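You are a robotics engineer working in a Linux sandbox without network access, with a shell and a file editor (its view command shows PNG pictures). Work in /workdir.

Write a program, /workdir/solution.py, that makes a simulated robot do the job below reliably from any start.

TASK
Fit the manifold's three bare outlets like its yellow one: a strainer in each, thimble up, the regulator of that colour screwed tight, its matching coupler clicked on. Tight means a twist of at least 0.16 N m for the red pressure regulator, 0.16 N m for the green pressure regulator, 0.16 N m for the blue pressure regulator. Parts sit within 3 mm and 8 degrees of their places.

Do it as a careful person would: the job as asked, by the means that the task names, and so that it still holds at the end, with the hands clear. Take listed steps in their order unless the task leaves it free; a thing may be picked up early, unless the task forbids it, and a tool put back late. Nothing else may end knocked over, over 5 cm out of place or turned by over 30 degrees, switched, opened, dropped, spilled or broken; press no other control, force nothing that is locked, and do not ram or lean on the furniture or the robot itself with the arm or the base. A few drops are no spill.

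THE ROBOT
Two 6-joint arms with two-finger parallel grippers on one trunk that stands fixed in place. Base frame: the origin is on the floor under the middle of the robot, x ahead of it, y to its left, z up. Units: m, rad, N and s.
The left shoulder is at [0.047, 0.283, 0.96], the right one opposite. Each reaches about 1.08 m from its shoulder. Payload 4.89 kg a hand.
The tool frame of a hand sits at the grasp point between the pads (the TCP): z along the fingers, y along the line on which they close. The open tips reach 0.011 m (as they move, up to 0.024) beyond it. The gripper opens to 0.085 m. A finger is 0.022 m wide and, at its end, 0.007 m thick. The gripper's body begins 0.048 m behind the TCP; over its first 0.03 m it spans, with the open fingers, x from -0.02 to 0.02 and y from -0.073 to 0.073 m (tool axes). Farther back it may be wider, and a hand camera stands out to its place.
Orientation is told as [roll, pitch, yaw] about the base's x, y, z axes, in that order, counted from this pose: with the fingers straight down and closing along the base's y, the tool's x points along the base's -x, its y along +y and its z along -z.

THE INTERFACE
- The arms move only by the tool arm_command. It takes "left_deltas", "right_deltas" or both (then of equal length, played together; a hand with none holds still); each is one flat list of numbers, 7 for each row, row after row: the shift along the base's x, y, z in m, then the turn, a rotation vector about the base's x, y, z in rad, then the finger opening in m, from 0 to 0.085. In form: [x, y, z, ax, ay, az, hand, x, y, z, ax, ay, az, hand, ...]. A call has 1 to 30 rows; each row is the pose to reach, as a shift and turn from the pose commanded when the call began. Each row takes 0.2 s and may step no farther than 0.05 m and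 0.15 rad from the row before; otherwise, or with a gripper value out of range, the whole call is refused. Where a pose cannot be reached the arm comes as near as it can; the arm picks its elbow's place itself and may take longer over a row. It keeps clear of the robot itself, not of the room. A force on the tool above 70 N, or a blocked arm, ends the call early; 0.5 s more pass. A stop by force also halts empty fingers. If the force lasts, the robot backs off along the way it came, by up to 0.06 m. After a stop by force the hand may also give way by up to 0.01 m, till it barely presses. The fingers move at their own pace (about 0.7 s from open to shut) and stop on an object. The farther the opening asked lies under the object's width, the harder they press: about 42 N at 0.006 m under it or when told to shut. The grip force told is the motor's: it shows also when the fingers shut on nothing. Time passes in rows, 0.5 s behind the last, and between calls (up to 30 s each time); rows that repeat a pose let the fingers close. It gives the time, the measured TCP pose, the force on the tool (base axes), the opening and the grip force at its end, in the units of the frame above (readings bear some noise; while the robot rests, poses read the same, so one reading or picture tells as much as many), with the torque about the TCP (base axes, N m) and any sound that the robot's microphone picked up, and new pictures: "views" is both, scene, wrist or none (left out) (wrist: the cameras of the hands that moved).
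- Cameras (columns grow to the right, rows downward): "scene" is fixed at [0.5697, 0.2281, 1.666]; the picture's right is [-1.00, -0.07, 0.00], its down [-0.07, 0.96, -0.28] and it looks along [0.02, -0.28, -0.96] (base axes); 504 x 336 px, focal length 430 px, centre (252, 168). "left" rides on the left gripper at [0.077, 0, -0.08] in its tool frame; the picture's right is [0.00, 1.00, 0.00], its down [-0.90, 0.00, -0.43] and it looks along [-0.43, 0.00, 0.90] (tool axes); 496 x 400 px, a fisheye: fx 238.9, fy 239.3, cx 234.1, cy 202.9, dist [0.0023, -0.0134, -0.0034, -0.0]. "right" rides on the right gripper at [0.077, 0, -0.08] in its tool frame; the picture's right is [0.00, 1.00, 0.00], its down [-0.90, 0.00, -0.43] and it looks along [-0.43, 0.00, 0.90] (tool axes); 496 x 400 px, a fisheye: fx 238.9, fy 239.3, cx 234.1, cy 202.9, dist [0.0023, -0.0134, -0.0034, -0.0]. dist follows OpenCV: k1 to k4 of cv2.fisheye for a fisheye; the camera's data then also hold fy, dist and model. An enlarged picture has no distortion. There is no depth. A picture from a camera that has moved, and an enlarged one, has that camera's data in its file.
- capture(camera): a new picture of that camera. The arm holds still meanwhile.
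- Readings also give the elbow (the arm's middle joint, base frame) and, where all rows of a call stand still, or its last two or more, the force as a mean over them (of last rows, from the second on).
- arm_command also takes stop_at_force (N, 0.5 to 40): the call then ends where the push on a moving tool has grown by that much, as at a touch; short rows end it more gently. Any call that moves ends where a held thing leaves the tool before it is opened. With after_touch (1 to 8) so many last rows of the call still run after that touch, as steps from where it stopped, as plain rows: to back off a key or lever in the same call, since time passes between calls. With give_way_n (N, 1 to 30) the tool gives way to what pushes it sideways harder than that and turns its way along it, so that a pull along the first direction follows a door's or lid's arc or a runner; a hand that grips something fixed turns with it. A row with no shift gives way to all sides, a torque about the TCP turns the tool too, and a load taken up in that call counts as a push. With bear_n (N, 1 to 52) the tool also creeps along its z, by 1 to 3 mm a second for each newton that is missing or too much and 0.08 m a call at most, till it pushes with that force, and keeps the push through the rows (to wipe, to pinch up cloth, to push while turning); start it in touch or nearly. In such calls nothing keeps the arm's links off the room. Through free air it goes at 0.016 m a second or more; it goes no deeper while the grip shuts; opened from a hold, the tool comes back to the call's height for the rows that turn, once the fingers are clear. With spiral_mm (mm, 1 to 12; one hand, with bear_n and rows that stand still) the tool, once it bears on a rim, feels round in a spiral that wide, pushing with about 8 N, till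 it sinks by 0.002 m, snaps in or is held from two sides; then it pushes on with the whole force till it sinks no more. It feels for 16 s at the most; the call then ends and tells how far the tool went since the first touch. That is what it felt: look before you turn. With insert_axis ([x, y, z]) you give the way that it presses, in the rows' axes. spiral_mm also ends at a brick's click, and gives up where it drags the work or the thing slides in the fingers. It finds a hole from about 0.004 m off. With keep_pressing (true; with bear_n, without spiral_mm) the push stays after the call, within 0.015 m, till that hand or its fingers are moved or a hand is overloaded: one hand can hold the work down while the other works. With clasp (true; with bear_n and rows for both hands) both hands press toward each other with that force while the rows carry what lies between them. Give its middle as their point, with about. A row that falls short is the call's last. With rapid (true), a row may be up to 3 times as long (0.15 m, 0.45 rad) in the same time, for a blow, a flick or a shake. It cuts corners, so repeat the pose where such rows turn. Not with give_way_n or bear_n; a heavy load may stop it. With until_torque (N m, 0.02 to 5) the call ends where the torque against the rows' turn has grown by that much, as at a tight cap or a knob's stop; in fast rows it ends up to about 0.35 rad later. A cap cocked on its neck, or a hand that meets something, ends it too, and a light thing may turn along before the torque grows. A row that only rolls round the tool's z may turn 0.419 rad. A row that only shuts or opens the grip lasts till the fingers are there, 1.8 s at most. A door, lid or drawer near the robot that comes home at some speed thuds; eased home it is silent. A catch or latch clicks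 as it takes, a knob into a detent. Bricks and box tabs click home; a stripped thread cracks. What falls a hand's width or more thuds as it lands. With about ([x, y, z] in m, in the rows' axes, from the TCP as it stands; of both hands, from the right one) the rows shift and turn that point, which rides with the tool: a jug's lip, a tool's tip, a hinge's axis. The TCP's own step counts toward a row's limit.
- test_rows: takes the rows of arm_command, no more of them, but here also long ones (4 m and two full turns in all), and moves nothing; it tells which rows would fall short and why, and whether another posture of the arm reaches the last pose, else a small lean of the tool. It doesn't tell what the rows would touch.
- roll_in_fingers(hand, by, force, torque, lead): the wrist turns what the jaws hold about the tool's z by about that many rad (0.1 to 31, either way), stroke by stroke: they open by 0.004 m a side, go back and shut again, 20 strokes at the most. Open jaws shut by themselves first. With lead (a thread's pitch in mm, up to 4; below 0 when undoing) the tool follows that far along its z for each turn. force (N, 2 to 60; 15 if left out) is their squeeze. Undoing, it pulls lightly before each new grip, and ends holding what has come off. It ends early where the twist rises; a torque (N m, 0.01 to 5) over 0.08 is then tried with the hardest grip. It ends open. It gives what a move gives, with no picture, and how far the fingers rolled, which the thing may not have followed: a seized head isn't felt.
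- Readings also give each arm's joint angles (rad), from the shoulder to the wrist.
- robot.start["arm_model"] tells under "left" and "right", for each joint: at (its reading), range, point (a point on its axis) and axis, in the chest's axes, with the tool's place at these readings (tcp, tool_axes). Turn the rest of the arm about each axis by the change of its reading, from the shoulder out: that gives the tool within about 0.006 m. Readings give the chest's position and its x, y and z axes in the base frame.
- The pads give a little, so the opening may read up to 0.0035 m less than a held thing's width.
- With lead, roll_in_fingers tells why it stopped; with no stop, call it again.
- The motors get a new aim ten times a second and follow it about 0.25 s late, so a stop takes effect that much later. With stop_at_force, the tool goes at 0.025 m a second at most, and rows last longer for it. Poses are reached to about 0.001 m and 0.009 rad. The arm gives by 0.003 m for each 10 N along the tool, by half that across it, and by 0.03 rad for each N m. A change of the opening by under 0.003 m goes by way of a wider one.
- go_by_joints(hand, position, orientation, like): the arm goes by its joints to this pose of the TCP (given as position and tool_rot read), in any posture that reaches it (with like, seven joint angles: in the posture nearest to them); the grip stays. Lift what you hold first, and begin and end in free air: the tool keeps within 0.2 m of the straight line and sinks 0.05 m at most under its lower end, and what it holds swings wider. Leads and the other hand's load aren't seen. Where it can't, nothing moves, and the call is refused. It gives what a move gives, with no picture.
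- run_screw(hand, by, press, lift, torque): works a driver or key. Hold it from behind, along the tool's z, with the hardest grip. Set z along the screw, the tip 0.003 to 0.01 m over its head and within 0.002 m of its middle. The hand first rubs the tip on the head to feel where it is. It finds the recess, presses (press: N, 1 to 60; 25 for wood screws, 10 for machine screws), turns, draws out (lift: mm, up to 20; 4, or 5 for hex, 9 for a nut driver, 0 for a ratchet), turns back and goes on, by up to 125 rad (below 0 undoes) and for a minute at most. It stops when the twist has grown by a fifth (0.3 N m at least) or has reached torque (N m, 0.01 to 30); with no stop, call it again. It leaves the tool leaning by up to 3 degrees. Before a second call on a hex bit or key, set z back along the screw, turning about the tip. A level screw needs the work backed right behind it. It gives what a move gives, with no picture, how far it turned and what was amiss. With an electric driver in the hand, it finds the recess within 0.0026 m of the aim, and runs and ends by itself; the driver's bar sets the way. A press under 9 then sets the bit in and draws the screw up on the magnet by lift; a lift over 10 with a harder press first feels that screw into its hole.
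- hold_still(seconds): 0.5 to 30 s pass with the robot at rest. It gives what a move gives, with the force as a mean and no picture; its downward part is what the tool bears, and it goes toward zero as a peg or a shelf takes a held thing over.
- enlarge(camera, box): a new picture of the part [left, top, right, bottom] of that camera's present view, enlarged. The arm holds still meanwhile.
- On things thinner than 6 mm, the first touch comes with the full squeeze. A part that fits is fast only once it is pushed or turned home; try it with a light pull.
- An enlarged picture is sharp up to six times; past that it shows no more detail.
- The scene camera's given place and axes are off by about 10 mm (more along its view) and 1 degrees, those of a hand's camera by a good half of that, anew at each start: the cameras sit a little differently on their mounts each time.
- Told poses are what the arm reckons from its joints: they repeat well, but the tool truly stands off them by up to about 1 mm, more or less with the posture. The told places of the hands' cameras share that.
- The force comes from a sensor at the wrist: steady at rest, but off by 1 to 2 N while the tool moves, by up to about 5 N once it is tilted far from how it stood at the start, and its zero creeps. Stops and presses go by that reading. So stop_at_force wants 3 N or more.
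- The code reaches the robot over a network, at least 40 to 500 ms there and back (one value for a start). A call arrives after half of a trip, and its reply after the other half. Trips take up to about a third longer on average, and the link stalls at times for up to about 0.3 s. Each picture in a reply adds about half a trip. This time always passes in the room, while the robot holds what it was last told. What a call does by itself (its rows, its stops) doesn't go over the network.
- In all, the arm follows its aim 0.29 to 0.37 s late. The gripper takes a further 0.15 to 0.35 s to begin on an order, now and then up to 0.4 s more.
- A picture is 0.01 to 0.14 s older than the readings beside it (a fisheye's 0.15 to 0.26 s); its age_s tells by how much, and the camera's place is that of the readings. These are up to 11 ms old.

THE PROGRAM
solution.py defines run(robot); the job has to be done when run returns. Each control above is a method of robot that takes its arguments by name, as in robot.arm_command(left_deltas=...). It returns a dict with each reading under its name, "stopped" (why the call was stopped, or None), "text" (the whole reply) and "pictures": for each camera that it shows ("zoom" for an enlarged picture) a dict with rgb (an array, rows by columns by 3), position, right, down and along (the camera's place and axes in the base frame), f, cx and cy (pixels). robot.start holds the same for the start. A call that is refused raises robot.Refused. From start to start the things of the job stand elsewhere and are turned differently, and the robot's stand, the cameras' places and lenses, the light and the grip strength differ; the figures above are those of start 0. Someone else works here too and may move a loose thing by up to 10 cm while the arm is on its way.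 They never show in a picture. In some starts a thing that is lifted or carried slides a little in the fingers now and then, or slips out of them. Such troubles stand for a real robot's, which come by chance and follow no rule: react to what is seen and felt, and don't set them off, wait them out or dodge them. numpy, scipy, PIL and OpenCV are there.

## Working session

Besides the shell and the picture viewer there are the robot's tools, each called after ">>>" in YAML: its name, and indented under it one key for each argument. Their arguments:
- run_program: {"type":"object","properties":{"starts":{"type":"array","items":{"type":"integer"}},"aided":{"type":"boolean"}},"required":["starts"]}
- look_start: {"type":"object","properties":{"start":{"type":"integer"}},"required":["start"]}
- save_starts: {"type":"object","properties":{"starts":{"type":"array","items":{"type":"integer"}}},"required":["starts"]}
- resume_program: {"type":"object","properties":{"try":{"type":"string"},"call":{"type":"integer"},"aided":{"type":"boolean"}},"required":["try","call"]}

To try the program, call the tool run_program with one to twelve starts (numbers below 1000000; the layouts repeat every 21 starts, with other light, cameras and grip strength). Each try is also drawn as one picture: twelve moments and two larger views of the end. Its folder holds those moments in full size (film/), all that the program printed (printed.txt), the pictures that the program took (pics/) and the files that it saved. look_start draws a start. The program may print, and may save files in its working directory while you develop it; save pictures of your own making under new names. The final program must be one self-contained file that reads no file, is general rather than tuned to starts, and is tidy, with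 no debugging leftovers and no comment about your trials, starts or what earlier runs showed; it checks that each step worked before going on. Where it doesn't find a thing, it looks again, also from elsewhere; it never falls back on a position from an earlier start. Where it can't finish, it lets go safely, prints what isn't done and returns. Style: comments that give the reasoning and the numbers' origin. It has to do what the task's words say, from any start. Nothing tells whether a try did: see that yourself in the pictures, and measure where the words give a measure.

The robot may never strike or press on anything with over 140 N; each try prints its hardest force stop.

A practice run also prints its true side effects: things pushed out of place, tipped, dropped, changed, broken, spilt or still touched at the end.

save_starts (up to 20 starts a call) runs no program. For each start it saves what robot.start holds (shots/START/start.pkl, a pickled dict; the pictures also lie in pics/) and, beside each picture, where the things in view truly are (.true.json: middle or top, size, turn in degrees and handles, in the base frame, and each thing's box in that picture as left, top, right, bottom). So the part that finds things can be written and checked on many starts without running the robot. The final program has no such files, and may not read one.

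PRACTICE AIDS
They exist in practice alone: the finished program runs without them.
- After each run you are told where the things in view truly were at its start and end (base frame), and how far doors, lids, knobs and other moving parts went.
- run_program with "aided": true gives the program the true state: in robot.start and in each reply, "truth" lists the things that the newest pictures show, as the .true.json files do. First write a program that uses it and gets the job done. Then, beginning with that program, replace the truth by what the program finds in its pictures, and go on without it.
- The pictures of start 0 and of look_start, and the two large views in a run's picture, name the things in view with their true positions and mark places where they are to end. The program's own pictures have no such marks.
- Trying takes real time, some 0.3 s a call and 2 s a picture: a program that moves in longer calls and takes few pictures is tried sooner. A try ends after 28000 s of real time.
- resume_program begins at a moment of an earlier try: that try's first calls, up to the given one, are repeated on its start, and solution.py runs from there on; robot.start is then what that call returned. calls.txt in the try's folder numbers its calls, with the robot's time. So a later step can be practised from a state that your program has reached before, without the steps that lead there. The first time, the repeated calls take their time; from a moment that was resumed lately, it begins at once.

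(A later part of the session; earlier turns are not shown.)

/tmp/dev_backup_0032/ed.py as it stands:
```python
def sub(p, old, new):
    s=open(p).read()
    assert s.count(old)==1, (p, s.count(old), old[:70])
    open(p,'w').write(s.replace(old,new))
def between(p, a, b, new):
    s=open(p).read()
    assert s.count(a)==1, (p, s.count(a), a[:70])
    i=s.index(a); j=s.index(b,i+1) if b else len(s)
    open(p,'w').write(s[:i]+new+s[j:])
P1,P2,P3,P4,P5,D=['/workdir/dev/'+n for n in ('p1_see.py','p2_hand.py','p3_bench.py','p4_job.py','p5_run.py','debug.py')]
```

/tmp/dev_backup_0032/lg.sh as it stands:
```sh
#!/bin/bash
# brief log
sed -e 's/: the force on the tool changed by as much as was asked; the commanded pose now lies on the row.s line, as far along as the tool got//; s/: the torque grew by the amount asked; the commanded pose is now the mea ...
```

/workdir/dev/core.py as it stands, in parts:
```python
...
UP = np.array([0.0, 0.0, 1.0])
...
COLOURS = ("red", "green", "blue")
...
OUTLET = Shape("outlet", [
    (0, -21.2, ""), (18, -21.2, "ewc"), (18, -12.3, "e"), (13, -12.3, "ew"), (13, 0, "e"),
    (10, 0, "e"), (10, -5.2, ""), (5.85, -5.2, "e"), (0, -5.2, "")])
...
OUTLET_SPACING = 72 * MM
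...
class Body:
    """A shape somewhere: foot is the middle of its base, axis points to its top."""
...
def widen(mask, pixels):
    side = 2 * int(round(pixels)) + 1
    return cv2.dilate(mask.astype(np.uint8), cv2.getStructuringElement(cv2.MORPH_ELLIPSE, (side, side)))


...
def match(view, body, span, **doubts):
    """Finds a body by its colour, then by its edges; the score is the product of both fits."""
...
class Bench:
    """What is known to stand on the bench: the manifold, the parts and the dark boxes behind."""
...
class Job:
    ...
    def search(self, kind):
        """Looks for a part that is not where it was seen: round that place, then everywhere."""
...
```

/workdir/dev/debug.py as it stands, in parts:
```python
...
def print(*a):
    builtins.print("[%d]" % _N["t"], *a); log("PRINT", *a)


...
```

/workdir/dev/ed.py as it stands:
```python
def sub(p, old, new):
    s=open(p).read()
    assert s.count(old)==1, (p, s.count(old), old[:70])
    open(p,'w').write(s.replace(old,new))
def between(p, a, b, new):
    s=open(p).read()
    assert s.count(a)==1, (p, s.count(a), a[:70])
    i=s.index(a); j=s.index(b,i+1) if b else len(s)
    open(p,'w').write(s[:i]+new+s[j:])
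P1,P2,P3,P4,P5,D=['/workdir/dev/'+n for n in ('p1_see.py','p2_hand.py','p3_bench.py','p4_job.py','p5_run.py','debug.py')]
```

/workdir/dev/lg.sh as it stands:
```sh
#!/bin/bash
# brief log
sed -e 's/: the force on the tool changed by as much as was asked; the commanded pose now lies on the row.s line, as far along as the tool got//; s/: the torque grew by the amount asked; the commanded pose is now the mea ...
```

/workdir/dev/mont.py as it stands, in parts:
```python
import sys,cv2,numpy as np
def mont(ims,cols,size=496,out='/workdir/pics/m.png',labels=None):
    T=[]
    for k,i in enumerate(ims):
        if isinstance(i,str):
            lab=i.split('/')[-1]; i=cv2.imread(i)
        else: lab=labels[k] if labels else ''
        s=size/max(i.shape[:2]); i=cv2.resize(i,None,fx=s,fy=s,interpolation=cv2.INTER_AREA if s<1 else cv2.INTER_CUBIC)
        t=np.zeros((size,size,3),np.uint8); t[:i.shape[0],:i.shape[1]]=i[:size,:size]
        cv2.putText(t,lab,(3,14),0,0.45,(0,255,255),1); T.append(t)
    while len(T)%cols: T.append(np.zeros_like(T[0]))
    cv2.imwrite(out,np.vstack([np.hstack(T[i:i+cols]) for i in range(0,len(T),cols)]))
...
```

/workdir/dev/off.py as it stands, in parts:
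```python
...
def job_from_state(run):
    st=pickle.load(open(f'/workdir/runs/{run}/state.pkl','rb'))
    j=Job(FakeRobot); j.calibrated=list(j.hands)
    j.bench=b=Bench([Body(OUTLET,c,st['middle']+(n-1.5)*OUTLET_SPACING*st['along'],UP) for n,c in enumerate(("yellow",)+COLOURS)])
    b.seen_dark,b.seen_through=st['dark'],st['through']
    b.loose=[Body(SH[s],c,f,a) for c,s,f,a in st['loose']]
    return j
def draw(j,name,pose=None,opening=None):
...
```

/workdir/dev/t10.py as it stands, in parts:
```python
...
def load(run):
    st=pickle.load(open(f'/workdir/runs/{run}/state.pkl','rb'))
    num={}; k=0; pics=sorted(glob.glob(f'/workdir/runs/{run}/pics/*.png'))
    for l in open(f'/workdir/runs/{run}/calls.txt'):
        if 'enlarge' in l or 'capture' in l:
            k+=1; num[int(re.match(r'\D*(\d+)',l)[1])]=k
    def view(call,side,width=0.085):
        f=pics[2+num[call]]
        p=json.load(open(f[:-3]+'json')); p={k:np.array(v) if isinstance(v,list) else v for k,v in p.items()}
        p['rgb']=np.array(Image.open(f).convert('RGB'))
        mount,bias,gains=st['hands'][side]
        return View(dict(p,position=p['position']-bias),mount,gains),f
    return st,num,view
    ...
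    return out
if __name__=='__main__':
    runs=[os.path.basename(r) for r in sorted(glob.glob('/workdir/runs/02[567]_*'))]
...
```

```bash
cd /workdir; dev/lg.sh 029_start61 | grep -v "exam pic\| cal pic\|look left\|look right" | cut -c1-260 | tail -90
```

```text
[ 572.8 #360] PRINT relay red regulator [910.7  -7.5 738.4] ax[ 0.03 -1.   -0.05] s0.56
[ 572.8 #360] == relay ['red regulator [910.7  -7.5 738.4] ax[ 0.03 -1.   -0.05] s0.56']
[ 572.8 #360] == pick ['red regulator [910.7  -7.5 738.4] ax[ 0.03 -1.   -0.05] s0.56', 'right cost 7.5 h32 tilt 0.20 aside 0 yaws 0.03 0.03']
[ 584.4 #367] TROUBLE in pick the part is no longer where it was
[ 584.4 #367] TROUBLE in pick the part is no longer where it was
[ 584.4 #367] TROUBLE in relay the part is no longer where it was
[ 584.4 #367] TROUBLE in relay the part is no longer where it was
[ 584.4 #367] PRINT The regulator for the red outlet: the part is no longer where it was.
[ 584.4 #367] == recover
[ 591.5 #368] PRINT relay red regulator [870.3 -11.2 738.5] ax[ 0.16 -0.98 -0.05] s0.71
[ 591.5 #368] == relay ['red regulator [870.3 -11.2 738.5] ax[ 0.16 -0.98 -0.05] s0.71']
[ 591.5 #368] == pick ['red regulator [870.3 -11.2 738.5] ax[ 0.16 -0.98 -0.05] s0.71', 'right cost 9.1 h32 tilt 0.10 aside -6 yaws 0.17 0.17']
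[ 593.3 #373]    close pic 373 red regulator [870.1 -11.6 738.5] ax[ 0.16 -0.98 -0.05] s0.74 c0.95 d[-0.2 -0.4 -0. ]
[ 601.2 #375]     {'saf': 6} -> None [0.8792, -0.043, 0.759] F [-0.66, -1.11, 0.87] T [0.12, -0.08, -0.01] w 0.0743 ['stops so far: 1, the hardest at 70 N']
[ 603.8 #376]    held [ 5.4849 32.25   20.3926] [ 0. -1.  0.] w 0.0644 24.8
[ 603.8 #376] == put_down ['right']
[ 603.8 #376]    free spot tilt 0.10 (array([ 0.7154, -0.0598,  0.7205]), -1.56)
[ 612.0 #378]     {'saf': 4} -> stopped in row 7 [0.6838, -0.0637, 0.7591] F [-0.3, 0.0, 2.1] T [0.04, -0.02, 0.01] w 0.0641 ['stops so far: 1, the hardest at 70 N']
[ 612.0 #378]    let go at red regulator [715.5 -60.2 736.6] ax[-1.  0.  0.] s0.71 F [-0.3  0.   2.1]
[ 618.1 #384] PRINT relay red regulator [715.1 -54.5 738.3] ax[-1.   -0.02 -0.04] s0.66
[ 618.1 #384] == relay ['red regulator [715.1 -54.5 738.3] ax[-1.   -0.02 -0.04] s0.66']
[ 618.1 #384] == pick ['red regulator [715.1 -54.5 738.3] ax[-1.   -0.02 -0.04] s0.66', 'right cost 0.0 h26 tilt 0.35 aside 0 yaws 0.02 0.02']
[ 622.4 #387]    close pic 387 red regulator [715.  -54.3 738.3] ax[-1.   -0.02 -0.04] s0.68 c0.94 d[-0.1  0.2 -0. ]
[ 627.6 #389]     {'saf': 6} -> None [0.6812, -0.055, 0.7572] F [-0.65, -1.52, 1.77] T [0.2, -0.02, 0.02] w 0.0419 ['stops so far: 1, the hardest at 70 N']
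[ 629.6 #390]    held [-26.1598   0.      28.1959] [ 0.9533  0.     -0.3019] w 0.032 24.8
[ 629.6 #390] == put_down ['right']
[ 629.6 #390]    free spot tilt -1.10 (array([ 0.6754, -0.0798,  0.7205]), -0.78)
[ 637.3 #392]     {'saf': 4} -> stopped in row 7 [0.6851, -0.089, 0.7593] F [0.6, 0.1, -2.8] T [0.18, 0.27, 0.07] w 0.032 ['stops so far: 1, the hardest at 70 N']
[ 637.3 #392]    let go at red regulator [675.4 -79.4 721.7] ax[-0.12  0.11  0.99] s0.66 F [ 0.6  0.1 -2.8]
[ 643.2 #398] === FIT red regulator [674.9 -80.4 720.5] ax s0.78 -> red right cost 0.8 h18 tilt 0.10 aside 0 yaws 0.00 0.66
[ 643.2 #398] == review ['strainer', 'red']
[ 647.2 #400]    close pic 400 red strainer [825.5  76.6 782.4] ax[0.01 0.01 1.  ] s0.69 c0.89 d[0.3 0.2 0. ]
[ 647.2 #400] == pick ['red regulator [674.9 -80.4 720.5] ax s0.78', 'right cost 0.8 h18 tilt 0.10 aside 0 yaws 0.00 0.66']
[ 650.5 #403]    close pic 403 red regulator [675.1 -80.3 720.5] ax s0.75 c0.93 d[ 0.3  0.2 -0. ]
[ 656.5 #405]     {'saf': 6} -> None [0.6732, -0.0803, 0.7652] F [-0.57, -0.63, 0.93] T [0.05, -0.09, 0.0] w 0.0425 ['stops so far: 1, the hardest at 70 N']
[ 658.3 #406]    held [ 2.0648 -0.     43.3073] [-0.1028  0.     -0.9947] w 0.0317 24.9
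[ 658.3 #406] == insert ['right', 'red', 0.65]
[ 661.6 #407] == check_load ['right']
[ 661.6 #408]    held [ 2.0648 -0.     43.3073] [-0.1028  0.     -0.9947] w 0.0317
[ 661.6 #409]    close pic 409 red outlet [824.8  76.4 787.9] ax s0.87 c0.94 d[-0.4  0.   0.3]
[ 669.6 #413]    settled [ 0.0835  0.06    0.5001  4.6258 -2.7613  2.8064]
[ 672.0 #414]     {'saf': 6} -> stopped in row 8 [0.8232, 0.0748, 0.8273] F [-0.8, 0.2, 1.6] T [-0.02, -0.11, -0.01] w 0.0317 ['stops so far: 1, the hardest at 70 N']
[ 672.0 #414]    let go at red regulator [824.5  76.2 782.5] ax s0.78 F [-0.8  0.2  1.6]
[ 673.9 #415] == review ['regulator', 'red']
[ 676.4 #417]    close pic 417 red regulator [824.8  76.3 782.3] ax s0.76 c0.93 d[-0.4 -0.1  0. ]
[ 676.4 #417] == screw ['red']
[ 676.4 #417]    strokes left 0.0 2.36 -2.88
[ 686.8 #420]    close pic 420 red regulator [825.7  76.5 782.4] ax s0.78 c0.93 d[0.8 0.2 0.1]
[ 690.9 #421]     {'saf': 6} -> None [0.8254, 0.0768, 0.8245] F [-0.58, 0.46, 1.0] T [-0.06, -0.08, -0.02] w 0.0419 ['stops so far: 1, the hardest at 70 N']
[ 740.8 #443]     {'rapid': True, 'until_torque': 0.1} -> stopped in row 3 [0.8257, 0.0761, 0.8181] F [-1.1, 0.0, 1.1] T [-0.06, -0.04, -0.07] w 0.032 ['stops so far: 1, the hardest at 70 N']
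0.17 0.21 0.21 0.22 0.24 0.24 0.27 0.26 0.27 0.27 0.25 0.26 0.30 0.27 0.24 0.27 0.24 0.23 0.22 0.18 [ 776.6 #466] TWIST 0.31
0.19 0.13 0.13 0.27 0.33 0.45 [ 789.6 #474] TWIST 0.46
[ 791.7 #476]    close pic 476 red regulator [825.2  76.6 777.3] ax s0.66 c0.94 d[-0.   0.3  0. ]
[ 791.7 #477]    close pic 477 red regulator [825.2  77.8 782.3] ax s0.44 c0.92 d[-0.   1.4  0. ]
[ 791.7 #477] == search [(<<run_path>.Shape object at 0x7f7f536e11d0>, 'green')]
[ 796.1 #489] PRINT relay green regulator [918.4 170.1 738. ] ax[ 0.02 -1.   -0.03] s0.58
[ 796.1 #489] == relay ['green regulator [918.4 170.1 738. ] ax[ 0.02 -1.   -0.03] s0.58']
[ 796.1 #489] TROUBLE in relay there is no room to get at it
[ 796.1 #489] TROUBLE in relay there is no room to get at it
[ 796.1 #489] PRINT The regulator for the green outlet: there is no room to get at it.
[ 796.1 #489] == recover
[ 809.8 #490] == search [(<<run_path>.Shape object at 0x7f7f536e11d0>, 'green')]
[ 811.3 #501] PRINT relay green regulator [918.6 170.1 737.8] ax[ 0.01 -1.   -0.03] s0.58
[ 811.3 #501] == relay ['green regulator [918.6 170.1 737.8] ax[ 0.01 -1.   -0.03] s0.58']
[ 811.3 #501] TROUBLE in relay there is no room to get at it
[ 811.3 #501] TROUBLE in relay there is no room to get at it
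[ 811.3 #501] PRINT The regulator for the green outlet: there is no room to get at it.
[ 811.3 #501] == recover
[ 824.0 #502] === FIT red coupler [842.  302.8 720.5] ax s0.79 -> red left cost 0.1 h5 tilt 0.00 aside 0 yaws 0.00 0.00
[ 824.0 #502] == pick ['red coupler [842.  302.8 720.5] ax s0.79', 'left cost 0.1 h5 tilt 0.00 aside 0 yaws 0.00 0.00']
[ 826.8 #506]    close pic 506 red coupler [842.2 303.1 720.5] ax s0.71 c0.97 d[0.2 0.3 0. ]
[ 834.2 #508]     {'saf': 6} -> None [0.8426, 0.3031, 0.7501] F [0.13, 0.48, 0.87] T [-0.06, 0.0, 0.0] w 0.038 ['stops so far: 1, the hardest at 70 N']
[ 836.1 #509]    held [ 0.3567  0.     29.6831] [ 0.001  0.    -1.   ] w 0.0281 25.4
[ 836.1 #509] == insert ['left', 'red', 0.00]
[ 840.2 #510] == check_load ['left']
[ 840.2 #511]    held [ 0.3567  0.     29.6831] [ 0.001  0.    -1.   ] w 0.0281
[ 840.2 #512]    close pic 512 red regulator [825.2  76.5 777.3] ax s0.75 c0.94 d[-0.  -0.1  0. ]
[ 842.5 #513]    settled [ 0.2508  0.2932 -0.5004 -0.0014 -0.9997  5.1073]
[ 844.4 #514]     {'saf': 6} -> stopped in row 6 [0.8259, 0.0762, 0.8608] F [0.5, 0.5, -3.3] T [-0.08, 0.03, -0.03] w 0.0281 ['stops so far: 1, the hardest at 70 N']
[ 844.4 #514]    let go at red coupler [825.4  76.2 831.1] ax s0.79 F [ 0.5  0.5 -3.3]
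[ 846.7 #515] == review ['coupler', 'red']
[ 849.2 #517]    close pic 517 red coupler [825.6  76.8 830.8] ax s0.63 c0.84 d[0.4 0.5 0. ]
[ 849.2 #517] == click ['red']
[ 856.6 #520]     {'saf': 24} -> stopped in row 8 ['heard: snap'] [0.8263, 0.0766, 0.8943] F [-2.3, 1.7, 4.8] T [-0.09, 0.06, 0.0] w 0.0 ['stops so far: 1, the hardest at 70 N']
[ 860.4 #523]    close pic 523 red coupler [825.2  76.4 822. ] ax[ 0.01 -0.01  1.  ] s0.66 c0.82 d[-0.   0.1  0. ]
[ 860.4 #524]    close pic 524 red coupler [822.8  76.6 830.8] ax[-0.03 -0.01  1.  ] s0.40 c0.81 d[-2.5  0.3  0. ]
[ 860.4 #524] == recover
[ 867.4 #526] PRINT Not done on the green outlet: regulator, tightening, coupler, clicking.
[ 867.4 #526] PRINT Not done on the blue outlet: strainer, regulator, tightening, coupler, clicking.
[ 867.4 #526] PRINT end, real seconds 739 cpu 108
```

```bash
cd /workdir; dev/lg.sh 029_start61 | grep -v " cal pic" | cut -c1-300 | head -150 | grep -v "exam pic" | tail -120
```

```text
[   0.0 #0] manifold 0.00
[   0.0 #0] manifold 0.64 [('yellow', array([0.82 , 0.148, 0.787])), ('blue', array([ 0.8143, -0.0679,  0.787 ]))]
[   6.5 #3] manifold 0.80 [('yellow', array([0.816, 0.152, 0.787])), ('blue', array([ 0.8217, -0.0639,  0.787 ]))]
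[  25.1 #16] calibrated left mount [ -2.7   3.3  -3.    1.4  -2.6 -10.4] bias [0. 0. 0.] middle [0.8253 0.0403 0.7875] gains [0.9953 1.     0.998 ]
[  29.3 #22] look left rc(842,303); rs(681,320); rs(787,271)
[  29.3 #25] look left rc(842,303); rs(681,320); rs(787,271)
[  36.8 #31] look left rc(842,303); rs(681,320); rs(787,271); br(718,29); gc(783,18); bc(667,107)
[  36.8 #33] look left rc(842,303); rs(681,320); rs(787,271); br(718,29); gc(783,18); bc(667,107); gr(860,62)
[  65.0 #47] calibrated right mount [-1.1  3.6 -7.  -2.5 -0.6 -2.8] bias [ 0.5 -0.   1.5] middle [0.8253 0.0403 0.7875] gains [0.9737 1.     1.0438]
[  69.3 #51] look right rc(842,303); rs(681,320); rs(787,271); br(718,29); gc(783,18); bc(667,107); gr(860,62)
[  69.3 #54] look right rc(842,303); rs(681,320); rs(787,271); br(718,29); gc(783,18); bc(667,107); gr(860,62); rr(869,-115); rs(890,-185)
[  75.2 #57] look right rc(842,303); rs(681,320); rs(787,271); br(718,29); gc(783,18); bc(667,107); gr(860,62); rr(869,-115); rs(890,-185)
[  75.2 #58] look right rc(842,303); rs(681,320); rs(787,271); br(718,29); gc(783,18); bc(667,107); gr(860,62); rr(869,-115); rs(890,-185)
[  75.2 #58] === FIT red strainer [ 890.  -184.6  720.5] ax s0.69 -> blue right cost 0.2 h8 tilt 0.00 aside 0 yaws 0.13 0.00
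[  75.2 #58] == pick ['red strainer [ 890.  -184.6  720.5] ax s0.69', 'right cost 0.2 h8 tilt 0.00 aside 0 yaws 0.13 0.00']
[  78.9 #60] look right rc(842,303); rs(681,320); rs(787,271); br(718,29); gc(783,18); bc(667,107); gr(860,62); rr(869,-115); rs(890,-185)
[  78.9 #61]    close pic 61 red strainer [ 890.3 -184.2  720.5] ax s0.87 c0.93 d[0.2 0.4 0. ]
[  83.8 #63]     {'saf': 6} -> None [0.8906, -0.1842, 0.7537] F [-0.39, 0.09, 0.28] T [0.0, -0.13, 0.02] w 0.0236
[  85.7 #64] TROUBLE in pick the fingers did not close on the part
[  85.7 #64] TROUBLE in pick the fingers did not close on the part
[  85.7 #64] TROUBLE in fit the fingers did not close on the part
[  85.7 #64] PRINT The strainer for the blue outlet: the fingers did not close on the part.
[  85.7 #64] == recover
[  87.5 #65] === FIT red strainer [787.3 270.7 720.5] ax s0.69 -> green left cost 0.5 h8 tilt 0.00 aside 0 yaws 0.00 0.00
[  92.7 #66] == pick ['red strainer [787.3 270.7 720.5] ax s0.69', 'left cost 0.5 h8 tilt 0.00 aside 0 yaws 0.00 0.00']
[  96.4 #68] look left rc(842,303); rs(681,320); rs(787,271); br(718,29); gc(783,18); bc(667,107); gr(860,62); rr(869,-115)
[  96.4 #69]    close pic 69 red strainer [787.5 271.1 720.5] ax s0.60 c0.94 d[ 0.1  0.4 -0. ]
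[ 101.3 #71]     {'saf': 6} -> None [0.7878, 0.2714, 0.7525] F [0.37, 0.33, -0.12] T [-0.06, 0.04, 0.01] w 0.0239
[ 103.4 #72]    held [ 0.2661 -0.     31.981 ] [ 0.002  0.    -1.   ] w 0.0128 24.9
[ 103.4 #72] == insert ['left', 'green', 0.00]
[ 107.9 #73] == check_load ['left']
[ 107.9 #74]    held [ 0.2661 -0.     31.981 ] [ 0.002  0.    -1.   ] w 0.0128
[ 107.9 #75]    close pic 75 green outlet [825.4   4.4 787.8] ax s0.84 c0.95 d[0.2 0.1 0.3]
[ 110.4 #76]    settled [-0.127   0.1169 -0.1026  0.0062 -3.0003 -1.8927]
[ 112.1 #77]     {'saf': 6} -> stopped in row 5 [0.8256, 0.0041, 0.814] F [0.2, 0.7, 0.6] T [-0.1, 0.0, 0.01] w 0.0128
[ 112.1 #77]    let go at red strainer [825.2   4.1 782. ] ax s0.69 F [0.2 0.7 0.6]
[ 114.0 #78] == review ['strainer', 'green']
[ 116.0 #80]    close pic 80 red strainer [825.    4.3 782.4] ax[0.02 0.   1.  ] s0.71 c0.87 d[-0.3 -0.1  0. ]
[ 116.0 #80] === FIT red strainer [680.9 319.9 720.5] ax s0.71 -> red left cost 0.4 h8 tilt 0.00 aside 0 yaws 0.00 -0.65
[ 116.0 #80] == pick ['red strainer [680.9 319.9 720.5] ax s0.71', 'left cost 0.4 h8 tilt 0.00 aside 0 yaws 0.00 -0.65']
[ 120.5 #82] look left rc(842,303); rs(681,320); br(718,29); gc(783,18); bc(667,107); gr(860,62); rr(869,-115)
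[ 120.5 #83]    close pic 83 red strainer [680.9 320.2 720.5] ax s0.70 c0.93 d[0.  0.3 0. ]
[ 125.3 #85]     {'saf': 6} -> None [0.6808, 0.3201, 0.7528] F [0.44, 0.53, 0.04] T [-0.04, 0.04, 0.0] w 0.0239
[ 127.2 #86]    held [-0.0948  0.     32.2832] [ 0.  0. -1.] w 0.0131 24.5
[ 127.2 #86] == insert ['left', 'red', -0.65]
[ 132.0 #87] == check_load ['left']
[ 132.0 #88]    held [-0.0948  0.     32.2832] [ 0.  0. -1.] w 0.0131
[ 132.0 #89]    close pic 89 red outlet [825.5  76.6 787.8] ax s0.87 c0.96 d[0.3 0.3 0.2]
[ 134.3 #90]    settled [0.0853 0.3023 0.1001 1.4532 5.1858 0.6038]
[ 136.0 #91]     {'saf': 6} -> stopped in row 5 [0.8254, 0.0772, 0.8146] F [0.6, 0.1, 0.8] T [-0.04, 0.04, 0.0] w 0.0131
[ 136.0 #91]    let go at red strainer [825.5  76.8 782.3] ax s0.71 F [0.6 0.1 0.8]
[ 137.9 #92] == review ['strainer', 'red']
[ 140.3 #94]    close pic 94 red strainer [825.5  76.9 782.4] ax[ 0.02 -0.01  1.  ] s0.71 c0.85 d[0.3 0.6 0. ]
[ 140.3 #94] == search [(<<run_path>.Shape object at 0x7f7f530a0440>, 'red')]
[ 149.8 #99] look right rc(842,303); br(718,29); gc(783,18); bc(667,107); gr(860,62); rr(869,-115); rs(944,-158)
[ 149.8 #101] look right rc(842,303); br(718,29); gc(783,18); bc(667,107); gr(860,62); rr(869,-115); rs(944,-158)
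[ 149.8 #101] === FIT red strainer [ 944.1 -158.4  720.5] ax s0.79 -> blue right cost 2.1 h8 tilt 0.40 aside 0 yaws 0.00 0.00
[ 149.8 #101] == pick ['red strainer [ 944.1 -158.4  720.5] ax s0.79', 'right cost 2.1 h8 tilt 0.40 aside 0 yaws 0.00 0.00']
[ 155.6 #103] look right rc(842,303); br(718,29); gc(783,18); bc(667,107); gr(860,62); rr(869,-115); rs(944,-158)
[ 155.6 #104]    close pic 104 red strainer [ 944.5 -158.   720.5] ax s0.81 c0.94 d[0.4 0.3 0. ]
[ 159.7 #106]     {'saf': 6} -> stopped in row 5 [0.9357, -0.1582, 0.7692] F [-0.8, -1.2, -0.2] T [0.13, -0.09, 0.0] w 0.0232
[ 159.7 #106] TROUBLE in pick the fingers met something on the way down
[ 159.7 #106] TROUBLE in pick the fingers met something on the way down
[ 159.7 #106] TROUBLE in fit the fingers met something on the way down
[ 159.7 #106] PRINT The strainer for the blue outlet: the fingers met something on the way down.
[ 159.7 #106] == recover
[ 161.8 #107] == search [(<<run_path>.Shape object at 0x7f7f530a0440>, 'red')]
[ 164.3 #111] look right rc(842,303); br(718,29); gc(783,18); bc(667,107); gr(860,62); rr(869,-115); rs(944,-159)
[ 164.3 #118] look right rc(842,303); br(718,29); gc(783,18); bc(667,107); gr(860,62); rr(869,-115); rs(944,-159)
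[ 164.3 #118] === FIT red strainer [ 943.9 -158.5  720.5] ax s0.77 -> blue right cost 2.1 h8 tilt 0.40 aside 0 yaws 0.00 0.00
[ 164.3 #118] == pick ['red strainer [ 943.9 -158.5  720.5] ax s0.77', 'right cost 2.1 h8 tilt 0.40 aside 0 yaws 0.00 0.00']
[ 176.7 #120] look right rc(842,303); br(718,29); gc(783,18); bc(667,107); gr(860,62); rr(869,-115); rs(944,-159)
[ 176.7 #121]    close pic 121 red strainer [ 944.1 -157.8  720.5] ax s0.83 c0.94 d[0.2 0.7 0. ]
[ 181.2 #123]     {'saf': 6} -> stopped in row 6 [0.9355, -0.1589, 0.7654] F [-0.9, -1.1, 0.0] T [0.13, -0.11, 0.01] w 0.0232
[ 181.2 #123] TROUBLE in pick the fingers met something on the way down
[ 181.2 #123] TROUBLE in pick the fingers met something on the way down
[ 181.2 #123] TROUBLE in fit the fingers met something on the way down
[ 181.2 #123] PRINT The strainer for the blue outlet: the fingers met something on the way down.
[ 181.2 #123] == recover
[ 183.1 #124] == search [(<<run_path>.Shape object at 0x7f7f530a0440>, 'red')]
[ 185.6 #128] look right rc(842,303); br(718,29); gc(783,18); bc(667,107); gr(860,62); rr(869,-115); rs(944,-159)
[ 185.6 #135] look right rc(842,303); br(718,29); gc(783,18); bc(667,107); gr(860,62); rr(869,-115); rs(944,-159)
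[ 185.6 #135] === FIT red strainer [ 943.9 -158.6  720.5] ax s0.78 -> blue right cost 2.1 h8 tilt 0.40 aside 0 yaws 0.00 0.00
[ 185.6 #135] == pick ['red strainer [ 943.9 -158.6  720.5] ax s0.78', 'right cost 2.1 h8 tilt 0.40 aside 0 yaws 0.00 0.00']
[ 197.9 #137] look right rc(842,303); br(718,29); gc(783,18); bc(667,107); gr(860,62); rr(869,-115); rs(944,-159)
[ 197.9 #138]    close pic 138 red strainer [ 944.4 -157.9  720.5] ax s0.81 c0.94 d[0.5 0.6 0. ]
[ 202.7 #140]     {'saf': 6} -> stopped in row 7 [0.9366, -0.1592, 0.7587] F [-1.24, -3.99, 5.35] T [0.14, -0.08, 0.01] w 0.0236
[ 202.7 #140] TROUBLE in pick the fingers met something on the way down
[ 202.7 #140] TROUBLE in pick the fingers met something on the way down
[ 202.7 #140] TROUBLE in fit the fingers met something on the way down
[ 202.7 #140] PRINT The strainer for the blue outlet: the fingers met something on the way down.
[ 202.7 #140] == recover
[ 204.6 #141] == search [(<<run_path>.Shape object at 0x7f7f530a0440>, 'red')]
[ 207.2 #145] look right rc(842,303); br(718,29); gc(783,18); bc(667,107); gr(860,62); rr(869,-115); rs(944,-159)
[ 207.2 #152] look right rc(842,303); br(718,29); gc(783,18); bc(667,107); gr(860,62); rr(869,-115); rs(944,-159)
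[ 207.2 #152] === FIT red strainer [ 944.  -158.5  720.5] ax s0.78 -> blue right cost 2.1 h8 tilt 0.40 aside 0 yaws 0.00 0.00
[ 207.2 #152] == pick ['red strainer [ 944.  -158.5  720.5] ax s0.78', 'right cost 2.1 h8 tilt 0.40 aside 0 yaws 0.00 0.00']
[ 219.6 #154] look right rc(842,303); br(718,29); gc(783,18); bc(667,107); gr(860,62); rr(869,-115); rs(944,-159)
[ 219.6 #155]    close pic 155 red strainer [ 944.4 -158.1  720.5] ax s0.81 c0.94 d[0.4 0.5 0. ]
[ 224.0 #157]     {'saf': 6} -> stopped in row 6 [0.9355, -0.1583, 0.7611] F [-0.5, -1.0, 0.0] T [0.11, -0.08, -0.02] w 0.0236
[ 224.0 #157] TROUBLE in pick the fingers met something on the way down
[ 224.0 #157] TROUBLE in pick the fingers met something on the way down
[ 224.0 #157] TROUBLE in fit the fingers met something on the way down
[ 224.0 #157] PRINT The strainer for the blue outlet: the fingers met something on the way down.
[ 224.0 #157] == recover
[ 225.9 #158] == search [(<<run_path>.Shape object at 0x7f7f530a0440>, 'red')]
[ 228.4 #162] look right rc(842,303); br(718,29); gc(783,18); bc(667,107); gr(860,62); rr(869,-115); rs(944,-159)
[ 228.4 #169] look right rc(842,303); br(718,29); gc(783,18); bc(667,107); gr(860,62); rr(869,-115); rs(944,-159)
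```

```bash
cd /workdir/dev; python3 - <<'E'
from off import *
j=job_from_state('029_start61'); draw(j,'/workdir/pics/a.png')
b=j.bench
print(b.middle,b.along,b.behind)
d=b.seen_dark.astype(np.uint8); t=b.seen_through.astype(np.uint8)
im=np.zeros((*d.shape,3),np.uint8); im[...,2]=d*255; im[...,1]=t*255
im=cv2.resize(im.transpose(1,0,2)[::-1],None,fx=8,fy=8,interpolation=cv2.INTER_NEAREST)
cv2.imwrite('/workdir/pics/b.png',im)
E
ls /workdir/runs/029_start61/*.png /workdir/runs/029_start61/film | head -30; cat /workdir/shots/19/pics/000_scene.true.json | head -c 3000
```

```text
[0.825 0.04  0.788] [ 0.001 -1.     0.   ] [ 1.     0.001 -0.   ]
/workdir/runs/029_start61/film.png

/workdir/runs/029_start61/film:
00_0s.png
01_37s.png
02_62s.png
03_99s.png
04_146s.png
05_209s.png
06_259s.png
07_367s.png
08_513s.png
09_672s.png
10_746s.png
11_868s.png
{"time_s": 0.0, "things": [{"name": "thimble strainer", "centre": [0.787, 0.271, 0.731], "size": [0.019, 0.019, 0.022], "yaw": -45.0, "tilt": 0, "foot_top_z": [0.72, 0.742]}, {"name": "thimble strainer", "centre": [0.681, 0.32, 0.731], "size": [0.019, 0.019, 0.022], "yaw": -137.0, "tilt": 0, "foot_top_z": [0.72, 0.742]}, {"name": "thimble strainer", "centre": [0.89, -0.184, 0.731], "size": [0.019, 0.019, 0.022], "yaw": 68.0, "tilt": 0, "foot_top_z": [0.72, 0.742], "box": [259, 289, 265, 296]}, {"name": "red pressure regulator", "centre": [0.869, -0.115, 0.752], "size": [0.035, 0.035, 0.064], "yaw": 96.0, "tilt": 0, "foot_top_z": [0.72, 0.785], "box": [259, 262, 271, 274]}, {"name": "red hose coupler", "centre": [0.842, 0.303, 0.744], "size": [0.028, 0.028, 0.049], "yaw": -2.0, "tilt": 0, "foot_top_z": [0.72, 0.769], "box": [302, 144, 311, 153]}, {"name": "green pressure regulator", "centre": [0.86, 0.061, 0.752], "size": [0.035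, 0.035, 0.064], "yaw": 74.0, "tilt": 0, "foot_top_z": [0.72, 0.785], "box": [278, 209, 290, 221]}, {"name": "green hose coupler", "centre": [0.782, 0.018, 0.744], "size": [0.028, 0.028, 0.049], "yaw": -26.0, "tilt": 0, "foot_top_z": [0.72, 0.769], "box": [252, 212, 261, 222]}, {"name": "blue pressure regulator", "centre": [0.718, 0.028, 0.752], "size": [0.035, 0.035, 0.064], "yaw": 14.0, "tilt": 0, "foot_top_z": [0.72, 0.785], "box": [235, 200, 246, 212]}, {"name": "blue hose coupler", "centre": [0.667, 0.107, 0.744], "size": [0.028, 0.028, 0.049], "yaw": 102.0, "tilt": 0, "foot_top_z": [0.72, 0.769], "box": [232, 174, 240, 183]}]}
```

View /workdir/runs/029_start61/film.png

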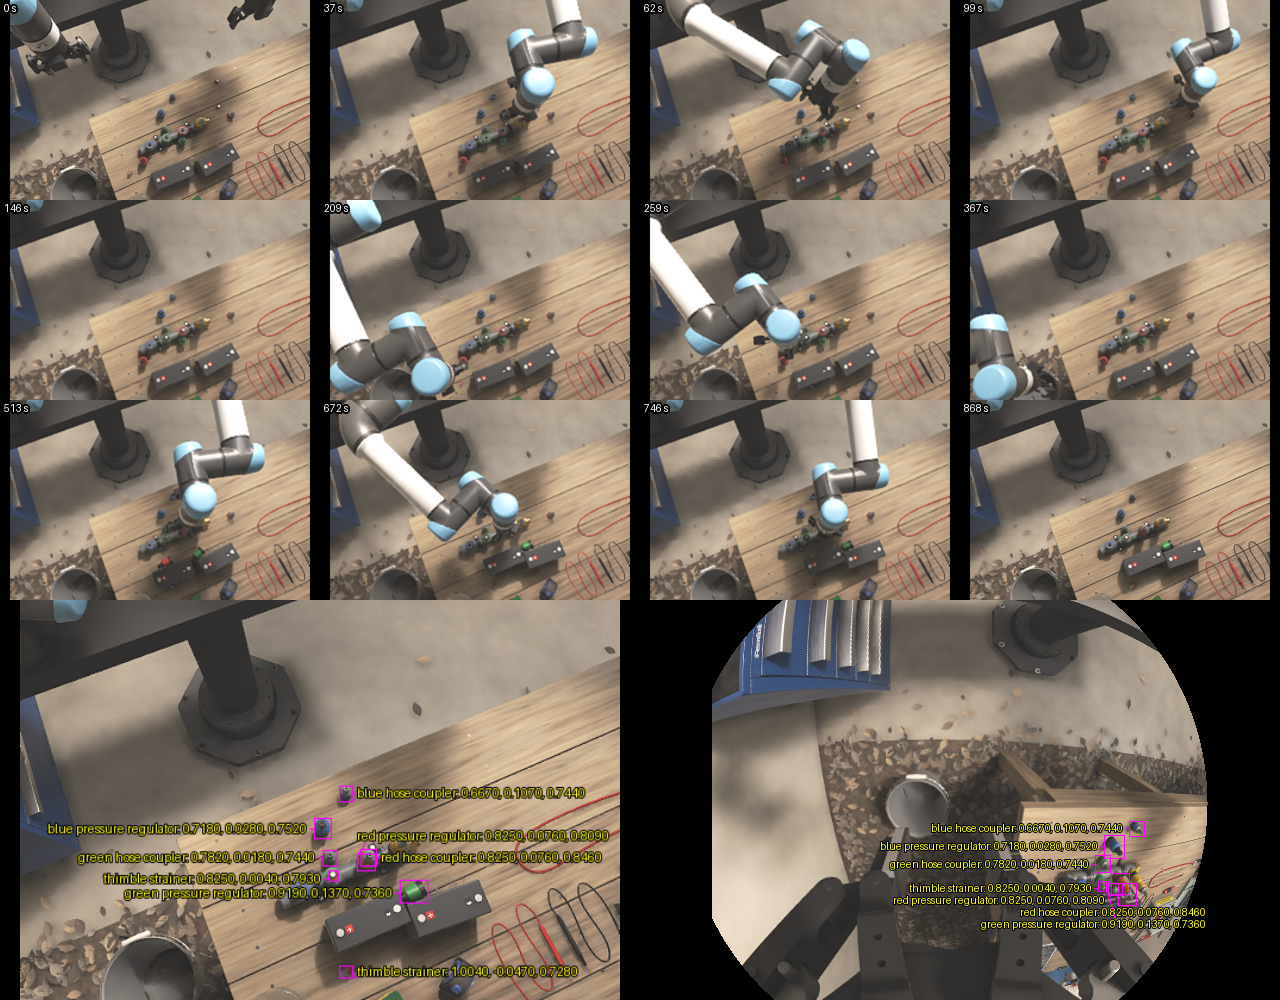

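View /workdir/pics/b.png

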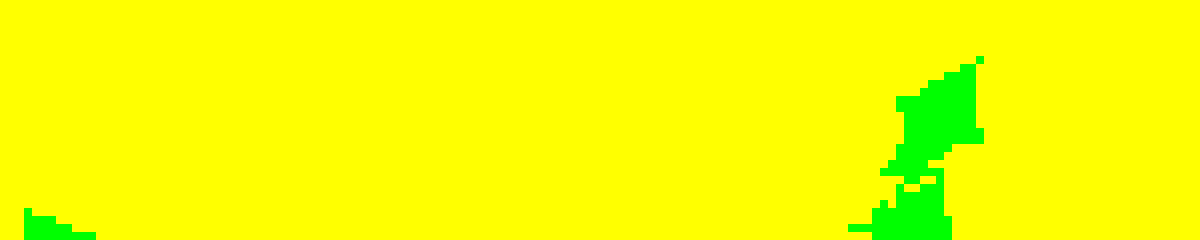

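```bash
cd /workdir; dev/lg.sh 029_start61 | grep -v " cal pic" | grep -v "exam pic" | grep -n -A14 "GO FAILED" | cut -c1-700 | head -70
```

```text
118:[ 252.3 #177] GO FAILED from Pose(position=array([ 0.9347, -0.1584,  0.7571]), yaw=0.00, tilt=0.40) goals (Pose(position=array([ 0.9347, -0.1584,  0.8441]), yaw=0.00, tilt=0.40), Pose(position=array([ 0.8157, -0.0677,  0.8541]), yaw=0.00, tilt=0.40)) now Pose(position=array([ 0.8159, -0.0679,  0.8537]), yaw=-0.00, tilt=0.40) time_s: 252.3
119-left_position: [0.4498, 0.4499, 1.1006]
120-left_tool_rot: [-0.002, -0.001, 0.002]
121-left_force: [-0.1, 0.5, 0.1]
122-left_mean force: [-0.15, 0.59, 0.18]
123-left_wrist_torque: [-0.08, -0.01, 0.0]
124-left_width: 0.0239
125-left_finger_force: 0.0
126-left_joint angles: [-0.428, -0.297, 0.0, 1.929, 1.632, 1.567, -0.428]
127-left_elbow: [-0.05, 0.3621, 1.366]
128-right_position: [0.8164, -0.0679, 0.8552]
129-right_tool_rot: [-0.002, -0.407, -0.003]
130-right_force: [-1.0, -2.0, 0.7]
131-right_mean force: [-0.89, -1.88, 0.71]
132-right_wrist_torque: [0.25, -0.11, 0.06]
--
198:[ 453.1 #303] GO FAILED from Pose(position=array([ 0.8664, -0.1137,  0.7632]), yaw=-0.12, tilt=0.10) goals (Pose(position=array([ 0.8664, -0.1137,  0.8671]), yaw=-0.12, tilt=0.10), Pose(position=array([0.8232, 0.0752, 0.8772]), yaw=0.52, tilt=0.10)) now Pose(position=array([0.8224, 0.0749, 0.877 ]), yaw=0.51, tilt=0.10) time_s: 453.1
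199-left_position: [0.4494, 0.4494, 1.1]
200-left_tool_rot: [-0.004, -0.002, 0.003]
201-left_force: [0.5, 0.8, 0.7]
202-left_mean force: [0.44, 0.64, 0.68]
203-left_wrist_torque: [-0.09, 0.06, -0.01]
204-left_width: 0.0848
205-left_finger_force: 0.1
206-left_joint angles: [-0.428, -0.297, 0.0, 1.93, 1.634, 1.567, -0.424]
207-left_elbow: [-0.0501, 0.362, 1.3661]
208-right_position: [0.8229, 0.0749, 0.8785]
209-right_tool_rot: [-0.004, -0.108, 0.519]
210-right_force: [0.1, -0.5, 0.6]
211-right_mean force: [0.09, -0.64, 0.58]
212-right_wrist_torque: [0.05, 0.03, -0.01]
--
241:[ 492.9 #323] GO FAILED from Pose(position=array([0.8668, 0.0616, 0.7629]), yaw=0.00, tilt=-0.00) goals (Pose(position=array([0.8668, 0.0616, 0.8668]), yaw=0.00, tilt=-0.00), Pose(position=array([0.8315, 0.0044, 0.8769]), yaw=0.00, tilt=-0.00)) now Pose(position=array([0.8488, 0.0338, 0.8715]), yaw=0.00, tilt=0.00) time_s: 492.9
242-left_position: [0.8488, 0.0338, 0.8715]
243-left_tool_rot: [0.002, -0.007, 0.002]
244-left_force: [0.2, 0.7, 0.5]
245-left_mean force: [0.16, 0.87, 0.4]
246-left_wrist_torque: [-0.09, 0.04, 0.0]
247-left_width: 0.0
248-left_finger_force: 19.8
249-left_joint angles: [0.304, 1.091, 0.0, 0.59, 1.686, 1.574, 0.305]
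250-left_elbow: [0.4181, 0.301, 1.1559]
251-right_position: [0.4505, -0.4499, 1.1017]
252-right_tool_rot: [0.002, -0.002, 0.003]
253-right_force: [-0.3, -0.9, 1.1]
254-right_mean force: [-0.37, -0.58, 0.86]
255-right_wrist_torque: [0.13, -0.06, -0.02]
--
282:[ 522.1 #343] GO FAILED from Pose(position=array([0.9247, 0.0902, 0.8387]), yaw=0.37, tilt=0.19) goals (Pose(position=array([0.9247, 0.0901, 0.79  ]), yaw=0.37, tilt=0.2),) now Pose(position=array([0.9261, 0.0877, 0.7999]), yaw=0.37, tilt=0.20) time_s: 522.1
283-left_position: [0.9261, 0.0877, 0.7999]
284-left_tool_rot: [-0.016, -0.204, 0.375]
285-left_force: [5.6, -11.0, 33.3]
286-left_mean force: [5.46, -10.26, 32.54]
287-left_wrist_torque: [-0.94, 0.03, 0.05]
288-left_width: 0.0763
289-left_finger_force: 0.1
290-left_joint angles: [0.25, 1.222, 0.0, 0.572, 1.967, 1.677, 0.614]
291-left_elbow: [0.445, 0.3151, 1.105]
292-right_position: [0.4495, -0.4506, 1.1017]
293-right_tool_rot: [0.002, -0.002, 0.003]
294-right_force: [-0.2, -1.5, 1.0]
295-right_mean force: [-0.49, -1.45, 0.93]
296-right_wrist_torque: [0.2, -0.01, 0.0]
--
313:[ 535.1 #345] GO FAILED from Pose(position=array([0.9256, 0.0906, 0.8107]), yaw=0.36, tilt=0.20) goals (Pose(position=array([0.9256, 0.0906, 0.9162]), yaw=0.36, tilt=0.20), Pose(position=array([0.45, 0.45, 1.1 ]), yaw=0.0, tilt=0.0)) now Pose(position=array([0.4469, 0.4525, 1.0666]), yaw=0.00, tilt=-0.00) time_s: 535.1
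314-left_position: [0.4469, 0.4525, 1.0666]
315-left_tool_rot: [0.018, 0.004, 0.002]
316-left_force: [0.2, 0.9, 0.5]
317-left_mean force: [-0.69, 1.22, 0.58]
318-left_wrist_torque: [-0.12, 0.01, -0.03]
```

```bash
cd /workdir/dev; cat > t15.py <<'E'
from t10 import *
def captures(run):
    st,num,gv=load(run); out=[]
    b=Bench([Body(OUTLET,c,st['middle']+(n-1.5)*OUTLET_SPACING*st['along'],UP) for n,c in enumerate(("yellow",)+COLOURS)])
    lines=open(f'/workdir/runs/{run}/calls.txt').readlines()
    for i,l in enumerate(lines):
        if 'capture' in l and i+1<len(lines) and 'enlarge' in lines[i+1]:
            n=int(re.match(r'\D*(\d+)',l)[1]); side='left' if 'left' in l else 'right'
            out.append((n,side))
    return st,b,gv,out
if __name__=='__main__':
    run=sys.argv[1]
    st,b,gv,caps=captures(run); tiles=[]
    print(caps)
    for n,side in caps[:int(sys.argv[2])]:
        v,f=gv(n,side)
        red, green, blue = cv2.split(v.rgb + 6)
        dark = (green < 0.55 * np.percentile(green, 70)) & (red < 1.2 * blue)
        dark = 1 - widen(1 - widen(dark, 5), 5).astype(np.float32)
        im=np.clip(v.rgb[:,:,::-1],0,255).astype(np.uint8).copy()
        cs,_=cv2.findContours(dark.astype(np.uint8),cv2.RETR_LIST,cv2.CHAIN_APPROX_NONE); cv2.drawContours(im,cs,-1,(255,0,255),1)
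        cv2.putText(im,'%d %s %.0f'%(n,side,np.percentile(green,70)),(5,30),0,0.8,(255,255,0),2)
        tiles.append(cv2.resize(im,None,fx=0.7,fy=0.7,interpolation=cv2.INTER_AREA))
    while len(tiles)%4: tiles.append(tiles[0]*0)
    cv2.imwrite('/workdir/pics/m.png',np.vstack([np.hstack(tiles[i:i+4]) for i in range(0,len(tiles),4)]))
E
head -30 ../runs/029_start61/calls.txt | cut -c1-120; python3 t15.py 029_start61 16
```

```text
1 3.0 s arm_command
2 6.5 s arm_command
3 6.8 s capture
4 8.7 s arm_command
5 8.9 s capture
6 9.2 s enlarge
7 12.7 s arm_command
8 12.9 s enlarge
9 15.2 s arm_command
10 15.4 s enlarge
11 18.9 s arm_command
12 19.1 s enlarge
13 22.6 s arm_command
14 22.8 s enlarge
15 25.1 s arm_command
16 25.3 s enlarge
17 29.3 s arm_command
18 29.6 s capture
19 29.9 s enlarge
20 30.2 s enlarge
21 30.7 s enlarge
22 31.1 s enlarge
23 31.6 s enlarge
24 32.0 s enlarge
25 33.4 s enlarge
26 36.8 s arm_command
27 37.0 s capture
28 37.4 s enlarge
29 37.9 s enlarge
30 38.3 s enlarge
[(5, 'right'), (18, 'right'), (27, 'right'), (36, 'right'), (49, 'right'), (56, 'right'), (97, 'right'), (109, 'right'), (126, 'right'), (143, 'right'), (160, 'right'), (190, 'right'), (195, 'right'), (206, 'right'), (211, 'right'), (216, 'right'), (222, 'right'), (227, 'right'), (234, 'right'), (242, 'right'), (251, 'right'), (256, 'right'), (263, 'right'), (270, 'right'), (275, 'right'), (280, 'right'), (285, 'right'), (289, 'right'), (333, 'right'), (381, 'right'), (395, 'right'), (479, 'right'), (492, 'right')]
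```

```bash
cd /workdir/dev; python3 - <<'E'
from ed import *
sub('t15.py',"side='left' if 'left' in l else 'right'","side='left' if 'left' in gv(n,'left')[1].split('/')[-1] else 'right'")
sub('t15.py',"out.append((n,side))","if not re.search(r'x',''): out.append((n,side))")
E
python3 t15.py 029_start61 20
```

```text
[(5, 'left'), (18, 'left'), (27, 'left'), (36, 'right'), (49, 'right'), (56, 'right'), (97, 'right'), (109, 'right'), (126, 'right'), (143, 'right'), (160, 'right'), (190, 'right'), (195, 'right'), (206, 'right'), (211, 'left'), (216, 'right'), (222, 'left'), (227, 'left'), (234, 'right'), (242, 'left'), (251, 'right'), (256, 'left'), (263, 'left'), (270, 'right'), (275, 'left'), (280, 'right'), (285, 'left'), (289, 'left'), (333, 'left'), (381, 'right'), (395, 'right'), (479, 'left'), (492, 'left')]
```

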